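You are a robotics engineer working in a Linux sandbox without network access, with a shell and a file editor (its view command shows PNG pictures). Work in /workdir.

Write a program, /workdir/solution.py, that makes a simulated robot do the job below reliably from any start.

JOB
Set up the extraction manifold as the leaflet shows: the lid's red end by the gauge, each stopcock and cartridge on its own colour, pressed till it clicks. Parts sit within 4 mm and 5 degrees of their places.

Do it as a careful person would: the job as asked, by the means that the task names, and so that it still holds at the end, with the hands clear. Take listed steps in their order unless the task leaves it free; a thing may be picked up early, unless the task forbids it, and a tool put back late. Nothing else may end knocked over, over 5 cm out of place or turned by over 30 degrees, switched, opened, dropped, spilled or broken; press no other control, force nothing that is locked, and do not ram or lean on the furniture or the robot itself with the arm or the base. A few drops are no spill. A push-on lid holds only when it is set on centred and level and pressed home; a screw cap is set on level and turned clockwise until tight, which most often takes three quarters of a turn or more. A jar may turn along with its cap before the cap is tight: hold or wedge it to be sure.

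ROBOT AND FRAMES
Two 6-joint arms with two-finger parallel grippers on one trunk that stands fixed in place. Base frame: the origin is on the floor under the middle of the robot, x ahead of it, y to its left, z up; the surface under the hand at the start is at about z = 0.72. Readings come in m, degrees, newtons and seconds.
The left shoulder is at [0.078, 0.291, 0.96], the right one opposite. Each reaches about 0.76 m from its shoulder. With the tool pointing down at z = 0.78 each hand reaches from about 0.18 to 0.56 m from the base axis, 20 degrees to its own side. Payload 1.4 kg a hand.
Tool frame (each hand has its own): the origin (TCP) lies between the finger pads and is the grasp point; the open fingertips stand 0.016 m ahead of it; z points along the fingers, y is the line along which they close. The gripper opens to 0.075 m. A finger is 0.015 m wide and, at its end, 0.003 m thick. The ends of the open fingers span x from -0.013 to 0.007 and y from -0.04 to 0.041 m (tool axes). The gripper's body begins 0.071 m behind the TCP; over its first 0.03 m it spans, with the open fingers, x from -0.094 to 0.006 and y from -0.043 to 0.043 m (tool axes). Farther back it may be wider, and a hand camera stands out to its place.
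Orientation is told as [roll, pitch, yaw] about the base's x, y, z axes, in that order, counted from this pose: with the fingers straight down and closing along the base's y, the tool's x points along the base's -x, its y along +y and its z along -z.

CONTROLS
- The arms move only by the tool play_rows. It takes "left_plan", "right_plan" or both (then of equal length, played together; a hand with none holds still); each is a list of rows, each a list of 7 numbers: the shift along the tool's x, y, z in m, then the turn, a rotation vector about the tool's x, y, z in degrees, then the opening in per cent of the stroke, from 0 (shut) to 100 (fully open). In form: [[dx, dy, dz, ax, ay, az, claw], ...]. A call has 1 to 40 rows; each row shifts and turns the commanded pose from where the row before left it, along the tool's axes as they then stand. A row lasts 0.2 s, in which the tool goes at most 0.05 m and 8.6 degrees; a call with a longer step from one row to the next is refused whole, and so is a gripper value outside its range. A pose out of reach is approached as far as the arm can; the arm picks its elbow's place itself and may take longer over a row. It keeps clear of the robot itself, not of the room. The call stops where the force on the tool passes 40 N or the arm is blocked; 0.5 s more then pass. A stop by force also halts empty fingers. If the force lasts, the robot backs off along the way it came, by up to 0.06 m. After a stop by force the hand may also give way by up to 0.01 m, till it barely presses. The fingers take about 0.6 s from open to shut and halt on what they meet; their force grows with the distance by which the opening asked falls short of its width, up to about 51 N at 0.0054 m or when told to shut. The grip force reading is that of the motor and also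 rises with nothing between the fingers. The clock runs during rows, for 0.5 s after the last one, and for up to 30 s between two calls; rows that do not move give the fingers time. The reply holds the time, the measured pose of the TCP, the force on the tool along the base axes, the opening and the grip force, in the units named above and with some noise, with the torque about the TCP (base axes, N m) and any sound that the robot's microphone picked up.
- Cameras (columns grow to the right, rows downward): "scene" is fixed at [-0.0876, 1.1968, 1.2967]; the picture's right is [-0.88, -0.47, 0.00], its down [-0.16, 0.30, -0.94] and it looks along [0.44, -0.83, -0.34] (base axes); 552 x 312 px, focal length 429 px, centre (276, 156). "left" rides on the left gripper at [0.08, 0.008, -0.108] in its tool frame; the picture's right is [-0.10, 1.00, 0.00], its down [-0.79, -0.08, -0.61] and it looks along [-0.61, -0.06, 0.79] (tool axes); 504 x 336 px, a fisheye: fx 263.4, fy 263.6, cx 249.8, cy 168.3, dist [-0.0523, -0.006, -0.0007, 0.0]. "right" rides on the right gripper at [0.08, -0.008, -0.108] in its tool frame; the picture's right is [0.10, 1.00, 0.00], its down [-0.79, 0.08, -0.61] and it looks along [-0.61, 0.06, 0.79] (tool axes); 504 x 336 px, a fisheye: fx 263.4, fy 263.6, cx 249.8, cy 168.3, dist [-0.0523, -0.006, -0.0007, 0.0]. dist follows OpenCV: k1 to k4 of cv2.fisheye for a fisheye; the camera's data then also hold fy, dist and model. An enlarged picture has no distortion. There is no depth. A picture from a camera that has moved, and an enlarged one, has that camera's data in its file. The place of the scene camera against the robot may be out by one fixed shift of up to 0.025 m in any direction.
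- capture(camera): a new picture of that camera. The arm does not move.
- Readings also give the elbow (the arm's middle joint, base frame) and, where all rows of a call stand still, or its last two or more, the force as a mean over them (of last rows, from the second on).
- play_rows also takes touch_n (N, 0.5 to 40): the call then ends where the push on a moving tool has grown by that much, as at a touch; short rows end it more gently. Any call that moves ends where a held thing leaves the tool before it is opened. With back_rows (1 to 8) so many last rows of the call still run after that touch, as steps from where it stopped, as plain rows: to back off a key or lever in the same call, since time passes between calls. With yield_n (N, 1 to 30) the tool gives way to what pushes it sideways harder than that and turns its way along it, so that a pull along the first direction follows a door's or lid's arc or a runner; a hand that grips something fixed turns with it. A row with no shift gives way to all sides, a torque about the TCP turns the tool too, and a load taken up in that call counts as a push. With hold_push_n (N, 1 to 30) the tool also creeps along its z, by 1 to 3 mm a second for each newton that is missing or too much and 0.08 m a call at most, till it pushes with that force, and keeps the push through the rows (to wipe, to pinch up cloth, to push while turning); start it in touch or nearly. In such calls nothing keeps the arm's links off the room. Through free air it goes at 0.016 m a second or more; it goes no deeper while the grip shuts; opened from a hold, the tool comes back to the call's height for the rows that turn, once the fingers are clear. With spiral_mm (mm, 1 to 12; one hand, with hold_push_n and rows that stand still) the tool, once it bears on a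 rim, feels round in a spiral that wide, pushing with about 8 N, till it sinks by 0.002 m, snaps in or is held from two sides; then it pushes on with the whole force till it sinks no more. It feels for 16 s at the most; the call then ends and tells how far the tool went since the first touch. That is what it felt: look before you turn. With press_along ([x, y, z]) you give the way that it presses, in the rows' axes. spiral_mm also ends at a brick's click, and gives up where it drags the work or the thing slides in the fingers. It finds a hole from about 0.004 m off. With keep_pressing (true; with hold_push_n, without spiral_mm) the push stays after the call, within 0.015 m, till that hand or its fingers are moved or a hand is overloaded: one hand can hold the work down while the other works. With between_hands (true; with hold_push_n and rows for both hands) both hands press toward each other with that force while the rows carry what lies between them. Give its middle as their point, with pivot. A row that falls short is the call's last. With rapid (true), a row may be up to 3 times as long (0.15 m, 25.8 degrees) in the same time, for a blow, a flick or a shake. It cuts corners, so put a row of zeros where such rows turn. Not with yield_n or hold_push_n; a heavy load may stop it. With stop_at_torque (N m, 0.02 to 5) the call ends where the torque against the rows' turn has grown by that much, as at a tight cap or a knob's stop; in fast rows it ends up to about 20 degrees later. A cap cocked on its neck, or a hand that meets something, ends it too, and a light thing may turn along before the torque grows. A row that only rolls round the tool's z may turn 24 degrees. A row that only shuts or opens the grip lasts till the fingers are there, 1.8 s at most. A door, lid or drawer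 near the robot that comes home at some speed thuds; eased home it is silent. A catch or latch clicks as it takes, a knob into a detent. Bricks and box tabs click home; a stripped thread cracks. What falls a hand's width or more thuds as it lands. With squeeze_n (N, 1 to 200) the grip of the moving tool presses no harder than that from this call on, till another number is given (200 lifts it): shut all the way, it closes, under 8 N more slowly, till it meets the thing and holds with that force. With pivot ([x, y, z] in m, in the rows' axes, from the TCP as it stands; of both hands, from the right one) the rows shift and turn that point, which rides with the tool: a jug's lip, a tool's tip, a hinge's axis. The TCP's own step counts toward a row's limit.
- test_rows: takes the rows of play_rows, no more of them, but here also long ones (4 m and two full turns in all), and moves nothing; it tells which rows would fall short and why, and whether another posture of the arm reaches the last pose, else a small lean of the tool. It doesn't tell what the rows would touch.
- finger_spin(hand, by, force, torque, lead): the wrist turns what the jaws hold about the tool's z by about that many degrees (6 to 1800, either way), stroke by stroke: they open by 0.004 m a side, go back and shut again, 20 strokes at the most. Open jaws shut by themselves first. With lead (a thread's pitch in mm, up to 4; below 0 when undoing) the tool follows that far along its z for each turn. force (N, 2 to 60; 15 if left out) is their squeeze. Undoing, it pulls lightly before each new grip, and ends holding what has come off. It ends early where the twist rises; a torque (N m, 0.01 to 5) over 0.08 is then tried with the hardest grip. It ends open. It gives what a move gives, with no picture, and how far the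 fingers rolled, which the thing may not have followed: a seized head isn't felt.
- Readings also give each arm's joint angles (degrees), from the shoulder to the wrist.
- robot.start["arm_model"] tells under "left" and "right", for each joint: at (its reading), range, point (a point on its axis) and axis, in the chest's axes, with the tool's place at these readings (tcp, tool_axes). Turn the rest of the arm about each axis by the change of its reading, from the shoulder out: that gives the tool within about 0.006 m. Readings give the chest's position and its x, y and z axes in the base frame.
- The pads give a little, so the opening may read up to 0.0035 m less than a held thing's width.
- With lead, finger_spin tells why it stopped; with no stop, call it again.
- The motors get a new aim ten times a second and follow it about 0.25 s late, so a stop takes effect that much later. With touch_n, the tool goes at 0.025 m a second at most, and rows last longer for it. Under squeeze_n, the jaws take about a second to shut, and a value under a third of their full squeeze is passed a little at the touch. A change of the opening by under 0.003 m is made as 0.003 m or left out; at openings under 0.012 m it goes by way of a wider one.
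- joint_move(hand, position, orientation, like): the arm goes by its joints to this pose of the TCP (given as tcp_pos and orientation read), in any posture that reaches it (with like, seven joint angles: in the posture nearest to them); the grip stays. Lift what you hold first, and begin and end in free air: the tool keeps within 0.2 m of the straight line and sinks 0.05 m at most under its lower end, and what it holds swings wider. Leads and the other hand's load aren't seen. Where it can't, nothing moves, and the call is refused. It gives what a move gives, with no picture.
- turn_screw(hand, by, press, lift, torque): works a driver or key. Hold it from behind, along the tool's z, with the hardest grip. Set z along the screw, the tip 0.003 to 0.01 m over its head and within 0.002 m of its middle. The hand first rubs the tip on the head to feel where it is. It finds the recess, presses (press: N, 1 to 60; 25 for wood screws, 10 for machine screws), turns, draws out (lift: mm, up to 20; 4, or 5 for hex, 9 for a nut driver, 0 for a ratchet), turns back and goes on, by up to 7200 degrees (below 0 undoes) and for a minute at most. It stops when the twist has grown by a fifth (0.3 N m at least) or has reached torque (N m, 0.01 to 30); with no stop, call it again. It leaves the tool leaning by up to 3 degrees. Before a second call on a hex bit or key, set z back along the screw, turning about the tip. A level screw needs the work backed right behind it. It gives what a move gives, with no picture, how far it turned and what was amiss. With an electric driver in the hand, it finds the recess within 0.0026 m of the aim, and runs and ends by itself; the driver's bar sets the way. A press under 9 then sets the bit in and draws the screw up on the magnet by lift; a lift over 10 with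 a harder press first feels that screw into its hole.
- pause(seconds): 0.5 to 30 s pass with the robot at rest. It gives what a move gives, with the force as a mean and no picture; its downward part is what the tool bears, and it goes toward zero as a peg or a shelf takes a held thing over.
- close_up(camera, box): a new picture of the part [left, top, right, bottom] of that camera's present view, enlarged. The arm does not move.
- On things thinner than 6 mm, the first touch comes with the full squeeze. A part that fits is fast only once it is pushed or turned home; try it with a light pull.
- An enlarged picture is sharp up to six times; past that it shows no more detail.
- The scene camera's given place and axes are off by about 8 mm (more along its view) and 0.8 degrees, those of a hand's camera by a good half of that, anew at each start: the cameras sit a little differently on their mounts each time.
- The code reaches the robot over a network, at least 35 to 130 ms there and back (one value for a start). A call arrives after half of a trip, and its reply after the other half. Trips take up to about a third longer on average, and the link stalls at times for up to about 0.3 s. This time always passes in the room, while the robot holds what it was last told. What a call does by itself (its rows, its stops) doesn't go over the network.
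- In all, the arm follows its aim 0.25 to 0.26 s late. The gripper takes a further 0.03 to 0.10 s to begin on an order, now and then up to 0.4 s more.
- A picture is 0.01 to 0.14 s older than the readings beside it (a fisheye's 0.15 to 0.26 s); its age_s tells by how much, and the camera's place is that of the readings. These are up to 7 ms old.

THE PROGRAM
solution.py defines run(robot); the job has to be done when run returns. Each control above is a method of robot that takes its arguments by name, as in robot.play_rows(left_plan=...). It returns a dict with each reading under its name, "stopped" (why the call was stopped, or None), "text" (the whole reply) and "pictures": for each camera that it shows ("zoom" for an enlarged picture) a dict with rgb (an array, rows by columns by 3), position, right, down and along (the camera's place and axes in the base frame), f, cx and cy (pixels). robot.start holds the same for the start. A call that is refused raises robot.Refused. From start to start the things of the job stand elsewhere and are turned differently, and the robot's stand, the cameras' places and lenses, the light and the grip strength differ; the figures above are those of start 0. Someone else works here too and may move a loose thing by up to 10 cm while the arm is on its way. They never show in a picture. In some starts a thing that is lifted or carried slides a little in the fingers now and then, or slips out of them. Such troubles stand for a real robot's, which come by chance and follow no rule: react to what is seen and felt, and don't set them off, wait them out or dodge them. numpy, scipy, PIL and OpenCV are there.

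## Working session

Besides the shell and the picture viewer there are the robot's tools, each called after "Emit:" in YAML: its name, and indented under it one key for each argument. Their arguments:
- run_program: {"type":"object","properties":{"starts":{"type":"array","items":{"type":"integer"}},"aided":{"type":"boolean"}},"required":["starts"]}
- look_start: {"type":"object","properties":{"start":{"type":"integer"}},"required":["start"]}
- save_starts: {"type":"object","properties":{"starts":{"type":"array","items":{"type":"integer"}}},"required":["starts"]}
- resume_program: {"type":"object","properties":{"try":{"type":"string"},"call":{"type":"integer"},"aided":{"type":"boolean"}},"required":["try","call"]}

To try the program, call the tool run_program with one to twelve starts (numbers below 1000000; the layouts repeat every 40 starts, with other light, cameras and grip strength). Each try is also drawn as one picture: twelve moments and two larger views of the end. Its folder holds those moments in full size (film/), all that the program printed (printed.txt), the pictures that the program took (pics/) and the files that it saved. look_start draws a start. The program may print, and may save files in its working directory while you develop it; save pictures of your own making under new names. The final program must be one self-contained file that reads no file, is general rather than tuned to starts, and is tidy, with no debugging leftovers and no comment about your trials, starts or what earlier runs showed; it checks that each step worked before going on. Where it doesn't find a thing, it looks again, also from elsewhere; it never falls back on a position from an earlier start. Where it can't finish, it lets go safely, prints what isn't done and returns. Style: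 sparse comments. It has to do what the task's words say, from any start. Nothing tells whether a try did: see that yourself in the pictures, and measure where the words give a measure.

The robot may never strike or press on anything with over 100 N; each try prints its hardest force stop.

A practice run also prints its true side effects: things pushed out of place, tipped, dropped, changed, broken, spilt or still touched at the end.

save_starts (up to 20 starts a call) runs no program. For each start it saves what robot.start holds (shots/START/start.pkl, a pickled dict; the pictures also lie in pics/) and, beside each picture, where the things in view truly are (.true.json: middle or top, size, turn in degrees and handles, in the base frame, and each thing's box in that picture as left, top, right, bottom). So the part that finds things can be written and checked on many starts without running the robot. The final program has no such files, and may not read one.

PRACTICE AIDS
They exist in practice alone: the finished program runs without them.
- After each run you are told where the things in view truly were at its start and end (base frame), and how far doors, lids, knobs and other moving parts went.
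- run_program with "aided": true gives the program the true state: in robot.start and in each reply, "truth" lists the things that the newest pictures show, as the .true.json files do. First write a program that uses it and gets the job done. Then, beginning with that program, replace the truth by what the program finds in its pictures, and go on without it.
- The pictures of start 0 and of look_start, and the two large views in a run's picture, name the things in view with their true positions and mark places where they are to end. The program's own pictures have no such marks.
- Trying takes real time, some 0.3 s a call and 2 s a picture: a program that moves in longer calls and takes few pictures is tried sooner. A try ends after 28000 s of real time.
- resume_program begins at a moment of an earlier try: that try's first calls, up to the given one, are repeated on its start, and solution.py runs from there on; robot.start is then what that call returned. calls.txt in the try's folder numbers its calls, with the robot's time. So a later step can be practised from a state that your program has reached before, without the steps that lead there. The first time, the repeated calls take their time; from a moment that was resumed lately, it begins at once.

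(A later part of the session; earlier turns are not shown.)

```bash
cd /workdir; cat src/72_eyes.py src/75_hands.py
```

```text
# ---------------------------------------------------------------- moving the arms, and looking again

GOOD = {"tank": 0.25, "carrier": 0.45, "lid": 0.45, "vial": 0.35, "stopcock": 0.4, "cartridge": 0.4,
        "vial rack": 0.3, "stopcock rack": 0.3, "cartridge rack": 0.3}
LOOKOUTS = np.array([(x, y, TABLE) for x in (0.35, 0.57) for y in (-0.46, -0.22, 0.02, 0.26, 0.5)])
RETREATS = PARKED + np.outer((75, 50, 25, 0), (DEG, 0, 0, 0, 0, 0))


class Missing(Failed):
    def __init__(self, thing):
        super().__init__(f"the {thing} is not where it was")
        thing.lost = True


def resting(thing):
    """How well the pose of a thing at rest is known, as seen from a hand."""
    spin = 0.3 if thing.kind == "stopcock" else 0.01
    if thing.kind not in LYING:
        return spread_matrix((0.004, 0.004, 0.003), (0.007, 0.007, 0.02))
    if thing.upright:
        return spread_matrix((0.004, 0.004, 0.003), (0.025, 0.025, spin))
    return spread_matrix((0.003, 0.006, 0.006), (0.2, 0.015, spin), frame_along(thing.axis, EZ))


def in_hand(arm):
    """A held thing lies midway between the pads, and may have slid or swung along them."""
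    prior = spread_matrix((0.003, 0.0006, 0.003), (0.02, 0.08, 0.02), arm.tool[:3, :3])
    if arm.held.kind == "stopcock":
        spin = np.outer(*[np.r_[0, 0, 0, arm.held.axis]] * 2)
        prior = (np.eye(6) - spin) @ prior @ (np.eye(6) - spin) + spin / 0.2 ** 2
    lever = np.eye(6)
    lever[:3, 3:] = -skew(apply(arm.tool, PADS) - arm.held.centre)
    return lever.T @ prior @ lever


def trusted(found):
    return found.quality > GOOD[found.thing.kind]


class Eyes(Bench):
    def go(self, arm, goal, gap=None):
        path = [arm.q]
        for q in clear_path(arm, goal, self.space(arm.held, arm=arm), max(arm.gap, gap or 0), load_of(arm)):
            if span(path[-1], q) > 0:
                path += arm.joint_path(q, path[-1], 0.8 if arm.weight else 1.1) + [q]
        note("travel", arm.side, len(path), goal / DEG)
        aims, before = arm.aims_for(path[1:] + [goal]), arm.motor
        rows = arm.rows(aims[:len(aims) // 2])
        if gap and not arm.held:
            arm.set_gap(gap)
        if play({arm: rows + arm.rows(aims[len(aims) // 2:])}):
            raise Failed("the arm was stopped on its way")
        arm.learn(before)
        note("arrived", (arm.q - goal) / DEG)

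    def travel(self, arm, goal, gap=None):
        """Takes the arm through free air to these joint angles; the other arm makes way."""
        other = self.other(arm)
        sweep = arm_spheres(arm, np.linspace(arm.q, goal, 12), max(arm.gap, gap or 0), load_of(arm))
        clear = (q for q in [other.q, *RETREATS] if Space(arm_solids(other, q)).clearance(*sweep, 0.03).min() > 0.02)
        aside = next(clear, PARKED)
        if span(other.q, aside) > 0.03:
            self.go(other, aside)
        self.go(arm, goal, gap)

    def withdraw(self, arm):
        """Lifts the hand straight up till it is clear of everything."""
        heights = np.arange(0, 0.15, 0.01)
        q, slack = reachable(arm, shifted(arm.tool, heights[:, None] * EZ))
        spheres = arm_spheres(arm, q, arm.gap, load_of(arm))
        tight = (self.space(arm.held).clearance(*spheres) < 0.008) | (headroom(*spheres) < 0.04)
        if tight[0]:
            arm.rise(heights[tight & (slack > -3 * DEG)].max(initial=0) + 0.01)

    def watch(self, arms, point, worth):
        """Takes one of these hands to the worthiest place from which its camera sees the point."""
        choices = []
        for arm in arms:
            other, camera = self.other(arm), arm.tool @ arm.mount
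            q, eyes = vantages(arm, point)
            if unit(apply(inv(camera), point)) @ (0, -0.3, 0.95) > 0.95:
                q, eyes = np.r_[q, [arm.q]], np.r_[eyes, [camera[:3, 3]]]
            score = worth(eyes - point) - 0.3 * span(q, arm.q) + 0.15 * (span(q, arm.q) == 0)
            centres, radii = arm_spheres(other, other.q[None], other.gap)
            score -= self.space(other.held).solids.cast(point, unit(eyes - point))[0] < norm(eyes - point)
            order = np.argsort(-score)
            order = order[in_sight(eyes[order], point, centres[0], radii + 0.003)][:300]
            if len(order):
                spheres = arm_spheres(arm, q[order], arm.gap if arm.held else STROKE, load_of(arm))
                room = self.space(arm.held, arm=arm).clearance(*spheres, 0.04)
                choices += [(score[k], arm, q[k]) for k in order[(room > 0.03) & (headroom(*spheres) > 0.12)][:1]]
        if not choices:
            return None
        score, arm, q = max(choices, key=lambda choice: choice[0])
        note("watch", arm.side, score)
        if span(q, arm.q) > 0:
            self.travel(arm, q, STROKE)
        return arm

    # -- measuring

    def forget_corrections(self):
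        for arm in self.arms:
            arm.correct(-arm.bias)

    def adopt(self, thing, place, arms):
        """Takes over a measured pose. A small shift is put down to the arms; returns their correction."""
        shift = replace(thing, pose=place).centre - thing.centre
        excess = shift * (1, 1, 0) * max(1 - 0.004 / (norm(shift[:2]) + 1e-9), 0)
        self.relocate(thing, shifted(place, -shift))
        self.relocate(thing.root, shifted(thing.root.pose, excess))
        for arm in arms:
            arm.correct(excess - shift)
        return pose(None, excess - shift)

    def spot(self, arm, thing, earlier=()):
        """Checks a resting thing's pose from where the hand is."""
        views = [*earlier, self.zoom(arm, thing.corners, 0.015)]
        found = pinpoint([thing], resting(thing), views, self.others(thing))
        note_fit("spot", [thing], [found], self.others(thing))
        if not trusted(found):
            raise Missing(thing)
        return views[-1].moved(self.adopt(thing, found.thing.pose, [arm]))

    def check_hold(self, arm):
        thing = arm.held
        found = pinpoint([thing], in_hand(arm), [self.zoom(arm, thing.corners, 0.01)], self.others(thing))
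        note_fit("hold", [thing], [found], self.others(thing))
        if trusted(found):
            arm.hold(thing, found.thing.pose)

    def sight(self, arm, helper, thing, station):
        """Measures a thing and its station's host in the same pictures, and returns the thing's pose if it was seen."""
        host, points = station.host, np.r_[thing.corners, [station.mouth]]
        groups = [[thing], [host.host, host] if host.kind == "stopcock" else [host]]
        host, others = groups[1][0], self.others(*groups[0], *groups[1])
        priors = [in_hand(arm) if arm.held else resting(thing), resting(host)]
        views = [self.zoom(a, points, 0.015) for a in (helper, arm) if a]
        taken = views[0].pose

        def place(k, seen_in):
            found = pinpoint(groups[k], priors[k], seen_in, others + groups[1 - k])
            return [t.moved(found.thing.pose @ inv(groups[k][0].pose)) for t in groups[k]] if trusted(found) else groups[k]

        # The glass shows least; otherwise the host ties the two cameras together.
        anchor = int(host.kind != "tank")
        groups[anchor] = place(anchor, views[-1:])
        if helper:
            seen = locate(groups[anchor], spread_matrix(0.004, 0.01), views[:1], others + groups[1 - anchor])
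            views[0] = views[0].moved(inv(seen.change))
        groups[1 - anchor] = place(1 - anchor, views)
        fits = fit_all(groups, priors + [LOOSE, FIXED][-len(views):], views, others, 0.002)
        note_fit("sight", [thing, host], fits, others, groups[1][1:])
        if fits[1].quality < 0.7 * GOOD[host.kind] and anchor:
            raise Missing(host)
        if trusted(fits[0]) and arm.held:
            arm.hold(thing, fits[0].thing.pose)
        if helper:
            helper.correct(apply(fits[0].views[0].pose @ inv(taken), station.mouth) - station.mouth)
        correction = self.adopt(host, fits[1].thing.pose, [a for a in (helper, arm) if a]) if trusted(fits[1]) else np.eye(4)
        return correction @ fits[0].thing.pose if trusted(fits[0]) else None

    # -- searching

    def search(self, thing, holes=()):
        """Looks for a lost thing: where it last was, then all over the bench."""
        last = thing.centre * (1, 1, 0) + TABLE * EZ
        arms = [arm for arm in self.arms if not arm.weight]
        for point in [last, *sorted(LOOKOUTS, key=lambda p: norm(p - last))]:
            views = []
            for angle in np.array([0, 120, 240]) * DEG:
                aside = heading(angle + math.atan2(point[1], point[0]))
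                arm = self.watch(arms, point + 0.05 * aside + 0.05 * EZ, lambda way: -6 * norm(way - 0.1 * aside - 0.26 * EZ))
                if arm:
                    views.append(self.picture(arm))
            found = views and self.recognise(thing, holes, views, point)
            note_search(thing, found, views, self.others(thing))
            if found and found.quality > GOOD[thing.kind] + 0.05:
                moved = thing.root if thing.kind in SIGNS and thing.depth and thing.host and found.thing.host else thing
                self.relocate(moved, found.thing.pose @ inv(thing.pose) @ moved.pose)
                thing.host, thing.depth, thing.lost = found.thing.host, found.thing.depth, False
                return
        raise Failed(f"the {thing} is nowhere to be seen")

    def recognise(self, thing, holes, views, point):
        def overhead(floor=TABLE):
            half = 0.25 if thing.kind in SIGNS or thing.host else 0.18
            return Overhead(views, (point[:2] - half, point[:2] + half), floor)

        def big(one, floor=TABLE):
            found = find_big(one.kind, overhead(floor), [t for t in self.others(*self.stack(one.root)) if t.kind in SIGNS])
            if found and one.kind not in ("lid", "tank") and found.thing.pose[:3, 0] @ one.pose[:3, 0] < 0:
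                found.thing.pose = found.thing.pose @ flat(0, 0, 0, math.pi)
            if found and floor > TABLE:
                found.thing.host, found.thing.depth = one.host, one.depth
            return found

        others, fits = self.others(*self.stack(thing)), []
        if thing.kind in SIGNS:
            fits += [big(thing, floor) for floor in [TABLE] + [thing.at()[2]] * bool(thing.host)]
        else:
            rack = thing.host and "rack" in thing.host.kind and big(thing.host)
            if rack and trusted(rack):
                self.relocate(thing.host, rack.thing.pose)
            lid = self.the("lid")
            for floor in [TABLE] + [lid.at(0.015)[2]] * bool(lid and norm((lid.centre - point)[:2]) < 0.2):
                fits += find_lying([thing.kind], thing.colour, overhead(floor), others)
        for hole in (h for h in holes if norm((h.mouth - point)[:2]) < 0.2):
            guess = Thing(thing.kind, hole.seat, thing.colour, hole.host, hole.depth + hole.drop)
            fits.append(pinpoint([guess], resting(guess), views, others))
        return best([f for f in fits if f and all(norm(t.centre - f.thing.centre) > 0.01 for t in others)])
# ---------------------------------------------------------------- picking and putting

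WEIGHT = {"carrier": 2.8, "lid": 4.2}
HOVER = 0.014
# How far off a thing's lower end may be and still go in.
PLAY = {"carrier": 0.003, "vial": 0.0014, "stopcock": 0.001, "cartridge": 0.002}
PECKS = [np.zeros(3)] * 2 + [radius * heading(angle * DEG) for radius, angles in ((1.3, (0, 180, 60, 240, 120, 300)), (2.5, (30, 210, 90, 270)))
                             for angle in angles]


def overtop(thing, tool):
    """How far the thing stands above the fingertips."""
    return max(thing.corners[:, 2].max() - apply(tool, TIP_CORNERS)[:, 2].min(), 0)


class Hands(Eyes):
    def best_gap(self, arm, thing, tool, width):
        """The opening that leaves the fingers most room on both their sides."""
        gaps = opening(thing.kind, width, thing.upright) + np.arange(0, 0.013, 0.002)
        room = self.space(thing).clearance(*arm_spheres(arm, np.tile(arm.ik(tool)[0], (len(gaps), 1)), gaps))
        return gaps[np.minimum(room, (gaps - gaps[0]) / 2 + 0.001).argmax()]

    # -- picking

    def approach(self, thing, plan):
        """Brings a hand over the thing for the grip that plan() gives, and has it look from there."""
        view = None
        for _ in range(4):
            leg = plan()
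            arm, goal = leg.arm, thing.pose @ leg.grasp
            note_leg(leg)
            above, slack = reachable(arm, shifted(goal, (overtop(thing, goal) + np.array([[0.035], [0.025], [0.015], [0.005]])) * EZ))
            hover = above[np.argmax(slack > -2 * DEG)]
            fresh = view and view.arm is arm and span(arm.q, hover) < 0.08
            if not fresh:
                self.forget_corrections()
            self.travel(arm, hover, self.best_gap(arm, thing, goal, leg.width))
            if not fresh:
                view = self.spot(arm, thing)
            change = twist_of(thing.pose @ leg.grasp @ inv(goal), goal[:3, 3])
            if norm(change[:3]) < 0.005 and norm(change[3:]) < 8 * DEG:
                return leg, view
        raise Failed(f"the {thing} keeps moving")

    def pick(self, thing, plan):
        leg, view = self.approach(thing, plan)
        arm, before, goal = leg.arm, thing.pose, thing.pose @ leg.grasp
        arm.glide(shifted(goal, (overtop(thing, goal) + 0.005) * EZ))
        self.spot(arm, thing, [view])
        if thing.kind in LYING:
            leg.grasp = leg.hold = flat(0, 0, 0, -yaw_of(inv(before) @ thing.pose)) @ leg.grasp
        goal = thing.pose @ leg.grasp
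        height = apply(goal, PADS)[2]
        arm.take_aim(shifted(goal, (apply(arm.tool, PADS)[2] - height) * EZ), PADS, 0.0012, 2 * DEG, 3)
        arm.rise(height + 0.003 - apply(arm.tool, PADS)[2], 0.006)
        if not thing.upright:
            height -= apply(goal, TIP_CORNERS)[:, 2].min() - thing.corners[:, 2].min() + 0.001
        arm.take_aim(goal, PADS, 0.0015, 2.5 * DEG, 2)
        arm.dip(PADS, height)
        # The pads square the thing up, but leave it as it lay along them.
        miss = twist_of(inv(arm.tool) @ goal, PADS) * (1, 0, 1, 0, 1, 0)
        arm.width = leg.width
        arm.grip(0, 6)
        note("shut", arm.gap, 1000 * miss[:3], miss[4] / DEG)
        if not -0.005 < arm.gap - leg.width < 0.003:
            raise Failed(f"the fingers did not close on the {thing}")
        lift, thing.host, thing.depth, thing.fast = thing.depth + 0.02, None, 0.0, False
        arm.hold(thing, arm.tool @ motion(miss, PADS) @ inv(leg.hold))
        arm.weight = WEIGHT.get(thing.kind, 0.0)
        arm.rise(lift + 0.003 * arm.weight)
        self.check_hold(arm)
        return leg

    # -- putting

    def best_seat(self, arm, stations):
        """The station, turned if it may be, that suits the grip best."""
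        thing, space, least, chosen = arm.held, self.space(arm.held), np.inf, None
        for station in sorted(stations, key=lambda s: s.cost):
            if station.cost < least:
                spins = SPINS if thing.kind in LYING and station.free_turn else SPINS[:1]
                grips = Grips(arm.grasp[None], np.array([arm.width]), 0, 0, spins)
                costs = station.cost + visit_costs(arm, thing.kind, grips, station, space, 0.3)[0]
                if costs.min() < least:
                    least, chosen = costs.min(), replace(station, local=station.local @ spins[costs.argmin()])
        if not chosen:
            raise Failed(f"the {thing} can't be set down with this grip")
        note("seat", least, chosen.host, yaw_of(chosen.local) / DEG, chosen.drop)
        return chosen

    def post_helper(self, arm, station):
        """The other hand looks at the opening from the side."""
        aside = unit(arm.tool[:3, 1] * (1, 1, 0))
        return self.watch([self.other(arm)], station.mouth + 0.004 * EZ,
                          lambda way: abs(unit(way * (1, 1, 0)) @ aside) - 1.5 * norm(way) - 1.5 * abs(unit(way)[:, 2] - 0.55))

    def put(self, arm, stations):
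        thing, helper = arm.held, None
        self.forget_corrections()

        def hover():
            return arm.above(arm.tool_for(station, station.depth), arm.tip, HOVER + 0.002 * arm.weight)

        for _ in range(3):
            station = self.best_seat(arm, stations)
            self.travel(arm, hover())
            if station.depth:
                helper = self.post_helper(arm, station)
                self.sight(arm, helper, thing, station)
            if span(arm.q, hover()) < 0.025:
                break
        if station.depth:
            (self.tilt_in if thing.kind == "lid" else self.enter)(arm, helper, station)
        self.lower(arm, station)
        if station.clicks:
            self.click(arm, station)
        self.release(arm, station)
        if station.depth:
            self.check_seat(arm, helper, thing, station)

    def enter(self, arm, helper, station):
        """Dips the held thing's end into its opening; where it lands on the rim, looks and aims anew."""
        thing, play = arm.held, PLAY[arm.held.kind]
        arm.clicked = False
        for count, peck in enumerate(PECKS):
            if count:
                arm.dip(arm.tip, station.mouth[2] + 0.009)
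                self.sight(arm, helper, thing, station)
            goal = shifted(arm.tool_for(station, station.depth), play * peck)
            if arm.take_aim(goal, arm.tip, 0.4 * play, 0.7 * DEG if arm.weight else 1.3 * DEG) > 2.5 * play:
                self.sight(arm, helper, thing, station)
                arm.take_aim(shifted(arm.tool_for(station, station.depth), play * peck), arm.tip, 0.4 * play, 1.3 * DEG)
            arm.dip(arm.tip, station.mouth[2] - 0.0045)
            note("dipped", 1000 * (thing.at() - station.mouth))
            arm.rise(max(station.mouth[2] - 0.011 - thing.at()[2], -0.008))
            miss = thing.at() - station.mouth
            note("PECK", thing.kind, station.host.kind, count, 1000 * miss)
            if miss[2] < -0.004 and norm(miss[:2]) < 0.006:
                return
        raise Failed(f"the {thing} did not go in")

    def tilt_in(self, arm, helper, station):
        """Sets one corner of the lid into the tank, slides it against the walls there and levels it."""
        lid, frame = arm.held, station.pose[:3, :3]
        for count, (x, y) in enumerate(CHANCE.permutation(list(product((1, -1), repeat=2)))):
            def tool(height, offset, tilt):
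                place = turned(arm.tool_for(station, station.depth), tilt * frame @ (-5 * y, 2 * x, 0) * DEG, station.mouth)
                return shifted(place, frame @ (-x * offset, -y * offset, height))

            if count:
                arm.glide(tool(0.02, 0, 0), 0.005, False)
                self.sight(arm, helper, lid, station)
            arm.glide(tool(0.015, 0.004, 1), 0.005)
            arm.take_aim(tool(0, 0.004, 1), arm.tip, 0.0012, 0.6 * DEG, 3)
            arm.dip(arm.tip, station.mouth[2])
            for height, offset, tilt, push in ((0, 0.003, 1, (0, 4 * y, -2)), (0, 0, 1, (4 * x, 3 * y, -2)),
                                               (-0.009, 0, 0, (2 * x, 2 * y, -4)), (-0.009, 0, 0, (0, 0, -7))):
                arm.press(tool(height, offset, tilt), frame @ push, arm.tip, 4)
                miss = twist_of(inv(station.pose) @ lid.pose, np.zeros(3))
                note("tilting", x, y, 1000 * miss[:3], miss[3:] / DEG)
            if miss[2] < 0.0035 and norm(miss[:2]) < 0.012:
                return
        raise Failed("the lid did not go in")

    def lower(self, arm, station):
        """Lowers the held thing till it rests."""
        thing = arm.held
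        for peck in PECKS[1:8]:
            lean = cross(peck, EZ) * 1.7 * DEG
            goal = turned(arm.tool_for(station, 0), lean, station.pose[:3, 3] + 0.05 * EZ)
            if thing.at()[2] - station.pose[2, 3] > 0.004:
                arm.glide(goal, 0.007, False)
            if station.drop or station.clicks:
                return
            arm.press(goal, -(3 + arm.weight) * EZ, arm.tip, 2)
            note("lowered", 1000 * (thing.at() - station.pose[:3, 3]))
            if thing.at()[2] - station.pose[2, 3] < 0.005 or not station.depth:
                return
            arm.rise(0.009)
        raise Failed(f"the {thing} did not go right down")

    def click(self, arm, station):
        thing = arm.held
        for force in 7, 14, 20, 26, 32:
            if not arm.clicked:
                arm.press(arm.tool_for(station, 0), -force * EZ, arm.tip)
                miss = thing.at() - station.pose[:3, 3]
                note("press", force, 1000 * miss)
                if norm(miss[:2]) > 0.008 or miss[2] < -0.012:
                    break
        thing.fast = arm.clicked
        if not thing.fast:
            raise Failed(f"the {thing} did not click")

    def release(self, arm, station):
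        thing, arm.weight = arm.held, 0.0
        if not station.drop:
            arm.press(arm.tool_for(station, 0), np.zeros(3), arm.tip, 2)
        gap, arm.held = self.best_gap(arm, thing, arm.tool, arm.width), None
        thing.pose = shifted(station.seat, (thing.kind in SIGNS) * (thing.at() - station.seat[:3, 3]) * (1, 1, 0))
        thing.host, thing.depth = station.host, station.depth + station.drop
        arm.grip(gap, 4)
        arm.rise(overtop(thing, arm.tool) + 0.012)

    def check_seat(self, arm, helper, thing, station):
        place = self.sight(arm, helper, thing, station)
        if place is None:
            thing.host = None
            raise Missing(thing)
        miss = twist_of(inv(thing.pose) @ place, np.zeros(3))
        note("SEATED", thing, 1000 * miss[:3], miss[3:] / DEG)
        if thing.kind in LYING and (thing.fast or station.holds(replace(thing, pose=place))):
            place = thing.pose @ flat(0, 0, 0, yaw_of(inv(thing.pose) @ place))
        thing.pose = place

    def recover(self):
        """After a mishap, empty hands open and all hands back away."""
        for arm in self.arms:
            if arm.held and arm.emptied:
                arm.held.lost, arm.held, arm.weight = True, None, 0.0
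            if not arm.held and not arm.claw:
                arm.grip(max(arm.gap, arm.width) + 0.008, 4)
            self.withdraw(arm)
```

```bash
cd /workdir; cat src/70_bench.py src/90_dev.py; cat mock.py t51.py; cat lg.sh; cat exp/c.py
```

```text
# ---------------------------------------------------------------- what the robot knows of the bench

SURVEY = np.array([
    (57, 48, 48, 80, 122, 31), (50, 20, 100, 45, 115, -10), (57, -10, 141, 19, 134, -69), (45, 25, 96, 60, 130, -107),
    (23, 18, 92, 54, 99, -104), (5, 0, 100, 72, 88, -15), (-29, -25, 145, 39, 60, 106), (-28, 6, 116, 37, 61, 108),
    (-41, 19, 99, 55, 55, 70), (-50, 0, 105, 68, 70, 0)]) * DEG
PARKED = np.array([-50, -22, 112, 75, 90, 0]) * DEG
PARTS = ("stopcock", "cartridge")


class Bench:
    def __init__(self, robot):
        self.robot = robot
        self.arms = [Arm(robot, side) for side in SIDES]
        self.things, self.posts = [], []

    def the(self, kind, colour=UNKNOWN):
        return next((t for t in self.things if t.kind == kind and t.colour == colour), None)

    def others(self, *these):
        return [t for t in self.things if t not in these and not t.lost]

    def space(self, *without, arm=None):
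        """All that is in the way but these things; given an arm, the other arm too."""
        other = arm_solids(self.other(arm), self.other(arm).q) if arm else []
        return Space([BODY] + [t.hull for t in self.others(*without)] + self.posts + other)

    def other(self, arm):
        return self.arms[arm is self.arms[0]]

    def stack(self, thing):
        """The thing and all that rests on it."""
        return [thing] + [u for t in self.things if t.host is thing for u in self.stack(t)]

    def relocate(self, thing, place):
        change = place @ inv(thing.pose)
        for t in self.stack(thing):
            t.pose = change @ t.pose

    # -- pictures

    def view(self, picture, arm):
        other = self.other(arm)
        centres, radii = arm_spheres(other, other.q[None], other.gap)
        return View(picture, arm, (centres[0], radii + 0.001))

    def picture(self, arm):
        return self.view(self.robot.capture(camera=arm.side)["pictures"][arm.side], arm)

    def zoom(self, arm, points, margin):
        """An enlarged picture of these points and a margin round them."""
        local = apply(inv(arm.tool @ arm.mount), points)
        pixels = arm.lens.project(local)
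        low, high = pixels.min(0), pixels.max(0)
        size = max((high - low).max() + 2 * margin * arm.lens.f[0] / norm(local).mean(), 84)
        if size > 260:
            return self.picture(arm)
        corner = np.clip((low + high - size) / 2, 0, arm.lens.size - size - 1)
        box = [int(v) for v in (*corner, *(corner + size))]
        return self.view(self.robot.close_up(camera=arm.side, box=box)["pictures"]["zoom"], arm)

    # -- the first look round

    def survey(self):
        views = [View(self.robot.start["pictures"][arm.side], arm) for arm in self.arms]
        for arm in self.arms:
            start = {name: self.robot.start[f"{arm.side}_{name}"] for name in ("tcp_pos", "orientation")}
            arm.read(self.robot.joint_move(hand=arm.side, position=start["tcp_pos"], orientation=start["orientation"]))
            arm.aim_pose = read_pose(self.robot.start, arm.side)
            arm.aim = ik(arm.side, arm.aim_pose)[0]
        for goals in zip(SURVEY, SURVEY[::-1]):
            before = [arm.motor for arm in self.arms]
            play({arm: arm.rows(arm.aims_for(arm.joint_path(q, arm.q, 1) + [q] * 2)) for arm, q in zip(self.arms, goals)})
            for arm, motor in zip(self.arms, before):
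                arm.learn(motor)
                views.append(self.picture(arm))
        self.interpret(views)

    def interpret(self, views):
        marks = calibrate(self.arms, views)
        for arm in self.arms:
            arm.cast = bench_cast([v for v in views if v.arm is arm])
        overhead = Overhead(views, BENCH)
        for kind in SIGNS:
            found = find_big(kind, overhead, self.things)
            if found and found.quality > 0.3:
                self.things.append(found.thing)
        for colour in range(6):
            fits = find_lying(PARTS, colour, overhead, self.things)
            for kind in PARTS:
                if self.the(kind + " rack"):
                    fits += find_standing(kind, colour, overhead, self.the(kind + " rack"), self.things)
                found = best([f for f in fits if f.thing.kind == kind and f.thing.centre[0] < 0.7])
                if found and found.quality > 0.35:
                    self.things.append(found.thing)
        self.level(views, marks)
        rack = self.the("vial rack")
        self.things += [Thing("vial", rack.pose @ flat(x, 0, SEAT["vial"], 0), UNKNOWN, rack, SUNK["vial"]) for x in row(0.04) if rack]
        known = self.space()
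        foreign = (known.clearance(marks[:, None], np.zeros(1), 0.03) > 0.025) & (marks[:, 2] > TABLE + 0.012)
        self.posts = posts_under(marks[foreign & (marks[:, 0] > 0.24) & (marks[:, 0] < 0.95) & (abs(marks[:, 1]) < 0.9) & (marks[:, 2] < 1.05)])

    def level(self, views, marks):
        """Turns the robot's frame so that what rests on the bench rests at its height."""
        feet = [t.at() for t in self.things if t.kind in SIGNS]
        for part in (t for t in self.things if t.axis[2] < 0.5):
            loose = spread_matrix((0.005, 0.01, 0.01), (0.3, 0.01, 0.6), frame_along(part.axis, EZ))
            part.pose = fit([part], loose, best_views(part, views, 8), self.others(part), 0.003).thing.pose
            feet += [part.at(LYING[part.kind][0]) - LYING[part.kind][1] * EZ] * 2
        middle = np.array([0.45, 0, TABLE])
        feet = np.array(feet).reshape(-1, 3) - middle
        X = np.c_[feet[:, :2], np.ones(len(feet))]
        by_x, by_y, height = np.linalg.solve(X.T @ X + np.diag([0.01, 0.01, 0.1]), X.T @ feet[:, 2])
        change = shifted(turned(np.eye(4), (-by_y, by_x, 0), middle), -height * EZ)
        marks[:] = apply(change, marks)
        for arm in self.arms:
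            arm.base = change @ arm.base
        for thing in self.things:
            thing.pose = rested(replace(thing, pose=change @ thing.pose))


def rested(thing):
    """The nearest pose in which the thing rests on the bench or stands in its rack."""
    if thing.kind in LYING and thing.axis[2] < 0.7:
        x, y, _ = thing.at(LYING[thing.kind][0])
        roll = yaw_of(frame_along(thing.axis, EZ).T @ thing.pose[:3, :3])
        return laid(thing.kind, thing.colour, x, y, math.atan2(thing.axis[1], thing.axis[0]), roll, TABLE).pose
    return flat(*thing.centre[:2], TABLE + SEAT.get(thing.kind, 0), yaw_of(thing.pose))
import pickle, time, traceback, glob, sys
np.set_printoptions(precision=2, suppress=True, linewidth=200)
DEV = dict(n=0, t=0.0, keys=None, calls=0, aims=None, log=None, last=[], t0=time.time())


def note(*a):
    line = " ".join([f"[{DEV['t']:.0f}]"] + [f"{x:.4g}" if isinstance(x, (float, np.floating)) else str(x) for x in a])
    DEV['last'] = DEV['last'][-1:] + [line]
    print(line, file=DEV['log'] or sys.stdout, flush=True)


def note_aims(arm, aims):
    DEV['aims'] = dict(aim0=arm.aim, motor0=arm.motor, aims=np.array(aims), who=sys._getframe(2).f_code.co_name)


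def note_nudge(arm, miss, change):
    note("  nudge", 1000 * miss[:2], miss[3:] / DEG, "by", change / DEG)


def note_leg(leg):
    note("leg", leg.arm.side, leg.cost, "tilt", tilt_of(leg.grasp) / DEG, 1000 * leg.grasp[:3, 3], f"w{leg.width} to", leg.station.host, leg.station.pose[:3, 3])


def note_reply(r, plans):
    DEV['t'] = r['time_s']
    if DEV['t'] > DEV.get('limit', 1e9):
        raise TimeoutError('limit')
    if DEV['keys'] is None:
        DEV['keys'] = {l.split(':')[0] for l in r['text'].splitlines()} | {s + '_mean force' for s in SIDES} | {'stops so far'}
    for l in r['text'].splitlines():
        if l.split(':')[0] not in DEV['keys']:
            note("SAYS", l)
    with open("moves.pkl", "ab") as f:
        for arm in plans:
            pickle.dump(dict(DEV['aims'] or {}, t=DEV['t'], side=arm.side, aim=arm.aim, motor=arm.motor, way=arm.way, weight=arm.weight, force=r[arm.side + '_ft_force'],
                             lead=arm.lead(arm.motor, arm.way), held=arm.held and arm.held.kind, stopped=r['stopped'], gap=arm.gap), f)
    DEV['aims'] = None


def overlay(view, things, others):
    im = view.rgb.copy()
    for o in outlines_of(things, view, others, 0.002):
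        for p, s in zip(o.pixels, o.scores()):
            cv2.circle(im, np.round(p * 8).astype(int), 7, (0, 255, 255) if s > 0.3 else (255, 0, 255), -1, cv2.LINE_AA, 3)
    return im


def plain(t):
    return dict(vars(t), host=None)


def note_fit(label, things, fits, others, extra=(), views=None):
    DEV['n'] += 1
    n, views = DEV['n'], views or fits[0].views
    for thing, found in zip(things, fits):
        new = found.thing
        note(f"fit{n}", label, thing, f"q{found.quality:.2f}", *[f"{s.mean():.2f}/{len(s)}" for s in found.scores if len(s) and len(views) > 1], 1000 * (new.centre - thing.centre),
             rotvec(new.pose[:3, :3] @ thing.pose[:3, :3].T) / DEG)
    data, shown = [], [f.thing for f in fits] + [t.moved(fits[-1].change) for t in extra]
    for i, v in enumerate(views):
        cv2.imwrite(f"f{n:03d}_{label}{i}.jpg", overlay(v, shown, others)[..., ::-1], [1, 85])
        data.append(dict(png=cv2.imencode(".png", v.rgb, [16, 1])[1], lens=vars(v.lens).copy(), side=v.arm.side, motor=v.motor, way=v.way, gap=v.gap, other_arm=v.other_arm,
                         q=v.q, pose=v.pose, mount=v.arm.mount, cast=v.arm.cast, base=v.arm.base, offset=v.arm.offset))
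    with open("fits.pkl", "ab") as f:
        pickle.dump(dict(n=n, t=DEV['t'], label=label, thing=[plain(t) for t in things], found=[plain(t) for t in shown], q=[f.quality for f in fits],
                         views=data, others=[plain(t) for t in others]), f)


def note_search(thing, found, views, others):
    note_fit("search", [thing], [found] if found else [], others, (), views) if views else note("no views")


class Counted:
    def __init__(self, robot):
        self.robot, self.start, self.Refused = robot, robot.start, robot.Refused

    def __getattr__(self, name):
        def call(**k):
            DEV['calls'] += 1
            r = getattr(self.robot, name)(**k)
            DEV['stamp'] = r.get('time_s', DEV.get('stamp'))
            return r
        return call


def note_checkpoint(job, label):
    r = job.robot.pause(seconds=0.5)
    for a in job.arms:
        a.read(r)
    ref = lambda t: t and job.things.index(t)
    state = dict(things=[dict(vars(t), host=ref(t.host)) for t in job.things], posts=[astuple(p) for p in job.posts], time=r['time_s'], calls=DEV['calls'],
                 arms=[{k: vars(v) if k == 'lens' else ref(v) if k == 'held' else v for k, v in vars(a).items() if k not in ('robot', 'reply')} for a in job.arms])
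    pickle.dump(state, open(f"cp_{r['time_s']:.1f}.pkl", "wb"))
    note("CHECKPOINT", label, "call", DEV['calls'], f"cpu {time.process_time():.0f} wall {time.time() - DEV['t0']:.0f}")


def restore(robot, path=None):
    state = pickle.load(open(path or sorted(glob.glob(f"/workdir/runs/*_start{start_number()}*/cp_{robot.start['time_s']:.1f}.pkl"))[-1], "rb"))
    job = Job.__new__(Job)
    job.robot, job.things, job.posts, job.arms = robot, [Thing(**t) for t in state['things']], [Solids(*p) for p in state['posts']], []
    for t in job.things:
        t.host = None if t.host is None else job.things[t.host]
    for d in state['arms']:
        a = Arm.__new__(Arm)
        a.__dict__.update(d, robot=robot, lens=Lens.__new__(Lens), held=None if d['held'] is None else job.things[d['held']])
        a.lens.__dict__.update(d['lens'])
        if robot:
            a.read(robot.start)
        job.arms.append(a)
    DEV['calls'] = state['calls']
    return job


def start_number():
    import re
    return int(re.search(r"start(\d+)", os.getcwd()).group(1))


def dev_run(robot, steps):
    DEV['log'] = open("log.txt", "w")
    robot = Counted(robot)
    try:
        if robot.start['time_s'] > 1:
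            job = restore(robot)
        else:
            job = Job(robot)
            job.survey()
            note("things", len(job.things))
            note_checkpoint(job, "survey")
        steps(job)
    except Exception as e:
        traceback.print_exc(file=DEV['log'])
        print("EXC", repr(e), "after", DEV['last'][-1][:100])
    note("cpu", time.process_time())
# kinematic stand-in for the robot: checks logic and planning only
from dev import *
import sol_dev as M
class Robot:
    class Refused(Exception): pass
    def __init__(s,job):
        s.job=job; s.T={a.side:a.aim_pose.copy() for a in job.arms}; s.t=0; s.pics=0; s.calls=0; s.gap={k:.075 for k in SIDES}; s.text=''
        s.q={a.side:a.motor.copy() for a in job.arms}; s.rng=np.random.default_rng(0)
    def reply(s):
        r={'stopped':None,'text':s.text,'time_s':s.t}; s.text=''
        for k,q in s.q.items():
            r[k+'_joint angles']=np.insert(q,2,0)/DEG; r[k+'_tcp_pos']=fk(k,q)[:3,3]; r[k+'_finger_gap']=s.gap[k]; r[k+'_ft_force']=np.zeros(3)
        return r
    def play_rows(s,left_plan=None,right_plan=None,**k):
        for a,p in zip(s.job.arms,(left_plan,right_plan)):
            if p:
                assert len(p)<=40
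                for r in p:
                    assert norm(r[:3])<=.05 and norm(r[3:6])<=8.6
                    s.T[a.side]=s.T[a.side]@pose(rot(np.array(r[3:6])*DEG),r[:3])
                    aim=ik(a.side,s.T[a.side])[0]; q=s.q[a.side]
                    aim=aim-(a.weight*a.jacobian(q,a.tip)[2]/STIFFNESS if a.weight else 0)
                    F=DRAG+DRAG_PER_NM*abs(gravity_torque(a.side,q))
                    s.q[a.side]=np.where(abs(aim-q)>F+.02*DEG,aim-np.sign(aim-q)*(F-s.rng.random(6)*SCATTER[0]),q)
                s.gap[a.side]=p[-1][6]*.00075 or a.width; n=len(p)
        s.t+=.2*n+.6; s.calls+=1; return s.reply()
def job_for(s,quiet=True):
    B=bench(s); J=Job.__new__(Job); J.__dict__.update(B.__dict__)
    for a,q in zip(J.arms,(SURVEY[-1],SURVEY[0])): a.motor=q.copy(); a.resync(); a.gap=.075
    R=J.robot=Robot(J)
    for a in J.arms: a.robot=R
    class V:
        def __init__(v,arm): v.arm=arm; v.pose=np.eye(4)
        def moved(v,c): return v
    def zoom(arm,*a): R.pics+=1; return V(arm)
    J.zoom=zoom
    M.fit_all=lambda groups,priors,views,*a,**k: [Fit(replace(g[0]),np.eye(4),[np.ones(100)],views) for g in groups]; M.best_roll=lambda t,*a:t
    M.note_fit=M.note_checkpoint=M.note_nudge=lambda *a:None
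    M.note_reply=lambda r,p:M.DEV.update(t=r['time_s'])
    def press(arm,goal,push,at,rows=3):
        if push[2]<-13: R.text='snap'
        return PRESS(arm,goal,0*push,at,rows)
    M.Arm.press=press
    if quiet: M.note=lambda *a:None
    return J
PRESS=Arm.press
if __name__=='__main__':
    J=job_for(int(sys.argv[1]),False)
    J.put_carrier(); J.put_vial(J.the('vial')); J.put_lid(); J.put_stopcock(3); J.put_cartridge(3); print(J.robot.pics,J.robot.calls,time.process_time())
from mock import *
for s in map(int,sys.argv[1:]):
    J=job_for(s); out=[]; t0=time.process_time()
    def nt(*a):
        if a[0]=='==': out.append(' |'+''.join(w[0] for w in str(a[1]).split()))
        if a[0]=='leg': out.append(f" {a[1][0]}{a[2]:.0f}t{a[4]:.0f}")
        if a[0]=='seat' and a[1]>5: out.append(f" SEAT{a[1]:.0f}")
        if a[0] in('TROUBLE','STUCK'): out.append(f" [{a[1]}]")
    M.note=nt
    J.put_carrier(); J.each(J.put_vial,[t for t in J.things if t.kind=='vial'])
    if not J.put_lid():
        l=J.the('lid'); l.host=J.the('tank'); l.pose=l.host.pose@flat(0,0,.109,0)
    a=J.each(J.put_stopcock,range(6)); b=J.each(J.put_cartridge,[c for c in range(6) if c not in a])
    print(s,f"t{J.robot.t:.0f} pics{J.robot.pics} cpu{time.process_time()-t0:.0f}",a,b,''.join(out),flush=True)
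#!/bin/bash
# lg.sh RUN START FROM TO [grep -v pattern]
awk -v a=$3 -v b=$4 '{t=substr($1,2,length($1)-2)+0; if(t>=a&&t<=b) print}' /workdir/runs/$1_start$2/log.txt | grep -v "so far\|${5:-nudge\|arrived}" | sed 's/  */ /g; s/\[ /[/g; s/ \]/]/g' | cut -c1-${W:-170}
def run(robot):
    def steps(job):
        job.put_carrier()
        job.each(job.put_vial, [t for t in job.things if t.kind == "vial"][:2])
        if job.put_lid():
            done = [c for c in (2, 3) if job.put_stopcock(c)]
            [job.put_cartridge(c) for c in done]
    dev_run(robot, steps)
```

```bash
cd /workdir; cat src/40_fit.py; ls runs | tail -12; ls runs/013_start0 | head -30
```

```text
# ------------------------------------------------------- fitting shapes to pictures

DRAWS = np.random.default_rng(0).normal(size=(600, 6)) * (np.arange(600) > 5)[:, None]


@dataclass(eq=False)
class Thing:
    kind: str
    pose: np.ndarray
    colour: int = UNKNOWN
    host: "Thing" = None
    depth: float = 0.0
    lost: bool = False
    fast: bool = False

    def __str__(self):
        return self.kind if self.colour == UNKNOWN else f"{COLOURS[self.colour]} {self.kind}"

    @property
    def shape(self):
        return SHAPES[self.kind]

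    @property
    def solids(self):
        own = self.shape.solids
        return replace(own, pose=self.pose @ own.pose, paint=np.where(own.paint == OWN, self.colour, own.paint))

    @property
    def hull(self):
        return replace(HULLS[self.kind], pose=self.pose @ HULLS[self.kind].pose)

    @property
    def axis(self):
        return self.pose[:3, 2]

    @property
    def upright(self):
        return self.pose[2, 2] > 0.7

    @property
    def root(self):
        return self.host.root if self.host else self

    def at(self, z=0.0, x=0.0, y=0.0):
        return apply(self.pose, [x, y, z])

    @property
    def centre(self):
        return self.at(EXTENT[self.kind][2] / 2)

    @property
    def corners(self):
        return apply(self.pose, np.array(list(product((-0.5, 0.5), (-0.5, 0.5), (0, 1)))) * EXTENT[self.kind])

    def moved(self, change):
        return replace(self, pose=change @ self.pose)


def edge_strength(inner, outer, inside, outside, step):
    """From 0 to 1: how much two colours (hsv) and the step between them look like an edge between these paints."""
    suits = likeness(np.where(inner == GLASS, UNKNOWN, inner), inside) * likeness(outer, outside)
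    coloured = (inner >= 0) & (inner < WHITE) | (inner == GLASS) | (inner == BRASS)
    suits *= 1 - 0.9 * (coloured & (inner != outer)) * likeness(inner, outside)
    suits *= (inside[..., 2] < outside[..., 2]) | ~np.isin(inner, (DARK, AMBER, GLASS)) | np.isin(outer, (DARK, AMBER))
    return (0.03 + suits) * step ** 2 / (step ** 2 + 0.1 ** 2)


class Outline:
    """The edges of a thing that a view should show, and the steps in colour found across them."""

    def __init__(self, thing, view, others, reach=0.0):
        shape, own = thing.shape, thing.solids
        here, onward = shape.edges(apply(inv(thing.pose), view.eye))
        P = own.points(shape.k, here)
        pixels = view.project(P)
        along = view.project(own.points(shape.k, onward)) - pixels
        keep = np.flatnonzero((shape.lot < norm(along) / 5) & view.sees(pixels))
        keep = keep[in_sight(P[keep], view.eye, *view.other_arm)]
        P, pixels, k = P[keep], pixels[keep], shape.k[keep]
        normal = unit(along[keep] @ [[0, 1], [-1, 0]])

        scene = Solids.join([own] + [t.hull if t.kind == "tank" else t.solids for t in others])
        depth, hit, face = (a.reshape(2, -1) for a in scene.cast(view.eye, view.rays(np.r_[pixels - normal, pixels + normal])))
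        flip = (hit[1] == k) & (hit[0] != k)
        normal[flip] *= -1
        depth, hit, face = (np.where(flip, a[::-1], a) for a in (depth, hit, face))
        distance = norm(P - view.eye)
        shown = (hit[0] == k) & ((hit[1] != k) | (face[0] != face[1])) & (depth[1] > distance - 0.003 - 3 * distance / view.lens.f[0])
        paint = np.where((hit < 0) | (hit >= len(own)) & (scene.paint[hit] == GLASS), UNKNOWN, scene.paint[hit])
        alike = paint[0] == paint[1]
        shown &= ~alike | (((face[0] != face[1]) | own.mark[k] | (depth[1] > distance + 0.004)) & (paint[0] != GLASS))

        self.view, self.k, self.points = view, k[shown], P[shown]
        self.pixels, self.normal, self.paint = pixels[shown], normal[shown], paint[:, shown]
        self.scale = view.lens.f[0] / norm(thing.centre - view.eye)
        if reach and len(self):
            self._find_steps(int(np.clip(reach * self.scale, 3, 45)) + 3)

    def __len__(self):
        return len(self.k)

    def _find_steps(self, span):
        ticks = np.arange(-span, span + 1.0)
        line = self.pixels[:, None] + ticks[:, None] * self.normal[:, None]
        aside = self.normal[:, None] @ [[0, 1], [-1, 0]]
        rgb = sum(sample(self.view.balanced, line + s * aside) for s in (-1, 0, 1)) / 3
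        slope = norm(rgb[:, 2:] - rgb[:, :-2])
        before, peak, after = slope[:, :-2], slope[:, 1:-1], slope[:, 2:]
        hsv, seen = hsv_of(rgb), self.view.sees(line)
        tops = (peak > before) & (peak >= after) & seen[:, :-4] & seen[:, 4:]
        self.strength = tops * edge_strength(*self.paint[:, :, None], hsv[:, :-4], hsv[:, 4:], peak)
        self.places = ticks[2:-2] + np.clip((after - before) / (4 * peak - 2 * (after + before) + 1e-9), -0.5, 0.5)

    def misses(self, pixels, blur):
        """For the edge points at these pixels: how far off the likeliest step is, and its weight."""
        miss = self.places - ((pixels - self.pixels) * self.normal).sum(1)[:, None]
        score = self.strength / (1 + (miss / blur) ** 2) ** 2
        chosen = np.arange(len(self)), score.argmax(1)
        return miss[chosen], score[chosen]

    def scores(self, pixels=None):
        return self.misses(self.pixels if pixels is None else pixels, 2 + 0.00015 * self.scale)[1]

    def agreement(self, changes, blur):
        """For each rigid change of the thing, the summed strength of the blurred picture's steps under its edges."""
        few, width = slice(None, None, len(self) // 70 + 1), max(blur * self.scale, 1.2)
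        image = cv2.blur(self.view.balanced, (int(0.75 * width) * 2 + 1,) * 2)
        pixels = self.view.project(self.points[few] @ changes[:, :3, :3].transpose(0, 2, 1) + changes[:, None, :3, 3])
        inside, outside = (sample(image, pixels + side * width * self.normal[few]) for side in (-1, 1))
        strength = edge_strength(*self.paint[:, few], hsv_of(inside), hsv_of(outside), norm(outside - inside) * 0.7)
        return len(self) * (strength * self.view.sees(pixels)).mean(1)


def spread_matrix(shift, spin, frame=np.eye(3)):
    """The information in a guess of a pose that is good to these shifts and turns along the frame's axes."""
    B = np.kron(np.eye(2), frame)
    return B @ np.diag(np.r_[np.ones(3) * shift, np.ones(3) * spin] ** -2.0) @ B.T


def outlines_of(group, view, others, reach=0.0):
    outlines = [Outline(t, view, others + [u for u in group if u is not t], reach) for t in group]
    return [o for o in outlines if len(o)]


def likeliest(group, prior, views, others):
    """The rigid change of these things, among many drawn from the prior, that best lays their edges on those seen."""
    outlines = [o for view in views for o in outlines_of(group, view, others)]
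    spread, leaders = np.linalg.cholesky(np.linalg.inv(prior)), np.zeros((6, 6))
    for count, shrink, blur in (600, 1.2, 0.002), (240, 0.35, 0.0012), (120, 0.12, 0.0007):
        trials = np.tile(leaders, (count // 6, 1)) + shrink * DRAWS[:count]
        changes = motion(trials @ spread.T, group[0].centre)
        score = sum(o.agreement(changes, blur) for o in outlines) / (sum(map(len, outlines)) + 30) - 0.004 * norm(trials) ** 2
        leaders = trials[np.argsort(-score)[:6]]
    return changes[score.argmax()]


@dataclass
class Fit:
    thing: Thing
    change: np.ndarray
    scores: list
    views: list

    @property
    def quality(self):
        return sum(s.sum() for s in self.scores) / (sum(map(len, self.scores)) + 5)


STEADY, FIXED, LOOSE = (spread_matrix(*spread) for spread in ((0.0003, 0.001), (1e-6, 1e-6), (0.003, 0.012)))


def fit_all(groups, priors, views, others, reach, changes=None):
    """Moves rigid groups of things, and the cameras, till the things' edges lie on those in the views.

    The priors, and the changes to begin from, are those of the groups and then those of the views."""
    n, centres = len(groups), [group[0].centre for group in groups] + [view.eye for view in views]
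    changes = np.array(changes or [np.eye(4)] * len(centres))
    for near in reach, reach / 2.5, reach / 6:
        placed, begun, outlines = [[t.moved(c) for t in group] for group, c in zip(groups, changes)], inv(changes), []
        for k, i in product(range(n), range(n, len(centres))):
            rest = others + [t for group in placed if group is not placed[k] for t in group]
            outlines += [(k, i, o) for o in outlines_of(placed[k], views[i - n].moved(changes[i]), rest, 1.5 * near)]
        for blur in near * np.array([1, 0.8, 0.6, 0.45]):
            H, scores = np.zeros((6 * len(centres),) * 2), [[np.zeros(0) for _ in views] for _ in groups]
            g = -np.concatenate([prior @ twist_of(*at) for prior, *at in zip(priors, changes, centres)])
            pivots, now = [apply(*at) for at in zip(changes, centres)], [v.moved(c) for v, c in zip(views, changes[n:])]
            for k, prior in enumerate(priors):
                H[6 * k:6 * k + 6, 6 * k:6 * k + 6] = prior
            for k, i, o in outlines:
                view, P = now[i - n], apply(changes[k] @ begun[k], o.points)
                pixels = view.project(P)
                miss, score = o.misses(pixels, max(blur * o.scale, 1.2 + 0.0001 * o.scale))
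                scores[k][i - n] = np.r_[scores[k][i - n], o.scores(pixels)]
                move = np.einsum("ni,nij->nj", o.normal, view.lens.slope(view.local(P))) @ view.pose[:3, :3].T
                J = np.hstack([move, cross(P - pivots[k], move), -move, cross(pivots[i] - P, move)])
                weight = score / (0.6 + 0.0001 * o.scale) ** 2 / (1 + len(P) / 60)
                both = np.r_[6 * k:6 * k + 6, 6 * i:6 * i + 6]
                H[np.ix_(both, both)] += J.T @ (J * weight[:, None])
                g[both] += J.T @ (miss * weight)
            changes = np.array([motion(*step) for step in zip(np.linalg.solve(H, g).reshape(-1, 6), pivots)]) @ changes
    return [Fit(group[0].moved(change), change, s, now) for group, change, s in zip(groups, changes, scores)]


def fit(group, prior, views, others, reach, start=np.eye(4)):
    """The last view is taken to be right, unless there are many."""
    plays = [STEADY] * (len(views) - 1) + [STEADY if len(views) > 3 else FIXED]
    return fit_all([group], [prior] + plays, views, others, reach, [start] + [np.eye(4)] * len(views))[0]


def best(fits):
    return max(fits, key=lambda found: found.quality, default=None)


def locate(group, prior, views, others):
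    """The better of two fits: from where the things are thought to be, and from the likeliest place round there."""
    found = fit(group, prior, views, others, 0.003)
    if found.quality < 0.75:
        found = best([found, fit(group, prior, views, others, 0.002, likeliest(group, prior, views, others))])
    return found


def best_roll(stopcock, views, others):
    """The stopcock turned about its axis to where its handle shows, or at least isn't missed."""
    def worth(step):
        outlines = [o for v in views for o in outlines_of([replace(stopcock, pose=stopcock.pose @ flat(0, 0, 0, step))], v, others, 0.001)]
        return sum((o.misses(o.pixels, 2 + 0.0005 * o.scale)[1] - 0.35)[(o.paint == WHITE).any(0)].sum() for o in outlines) - abs(step)
    return replace(stopcock, pose=stopcock.pose @ flat(0, 0, 0, max(np.arange(-180, 180, 15) * DEG, key=worth)))


def pinpoint(group, prior, views, others):
    """Like locate, with any turn of a stopcock about its axis."""
    found = locate(group, prior, views, others)
    if group[0].kind == "stopcock":
        found = fit([best_roll(found.thing, views, others)], prior, views, others, 0.002)
    return found
011_start7
012_start0
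012_start10
012_start3
012_start4
012_start7
013_start0
013_start10
013_start2
013_start3
013_start6
013_start7
calls.txt
cp_145.5.pkl
cp_185.4.pkl
cp_265.0.pkl
cp_323.2.pkl
cp_391.6.pkl
cp_53.5.pkl
cp_99.2.pkl
f001_spot0.jpg
f002_spot0.jpg
f002_spot1.jpg
f003_hold0.jpg
f004_sight0.jpg
f004_sight1.jpg
f005_sight0.jpg
f005_sight1.jpg
f006_sight0.jpg
f006_sight1.jpg
f007_spot0.jpg
f008_spot0.jpg
f008_spot1.jpg
f009_hold0.jpg
f010_sight0.jpg
f010_sight1.jpg
f011_sight0.jpg
f011_sight1.jpg
f012_sight0.jpg
f012_sight1.jpg
f013_spot0.jpg
f014_spot0.jpg
```

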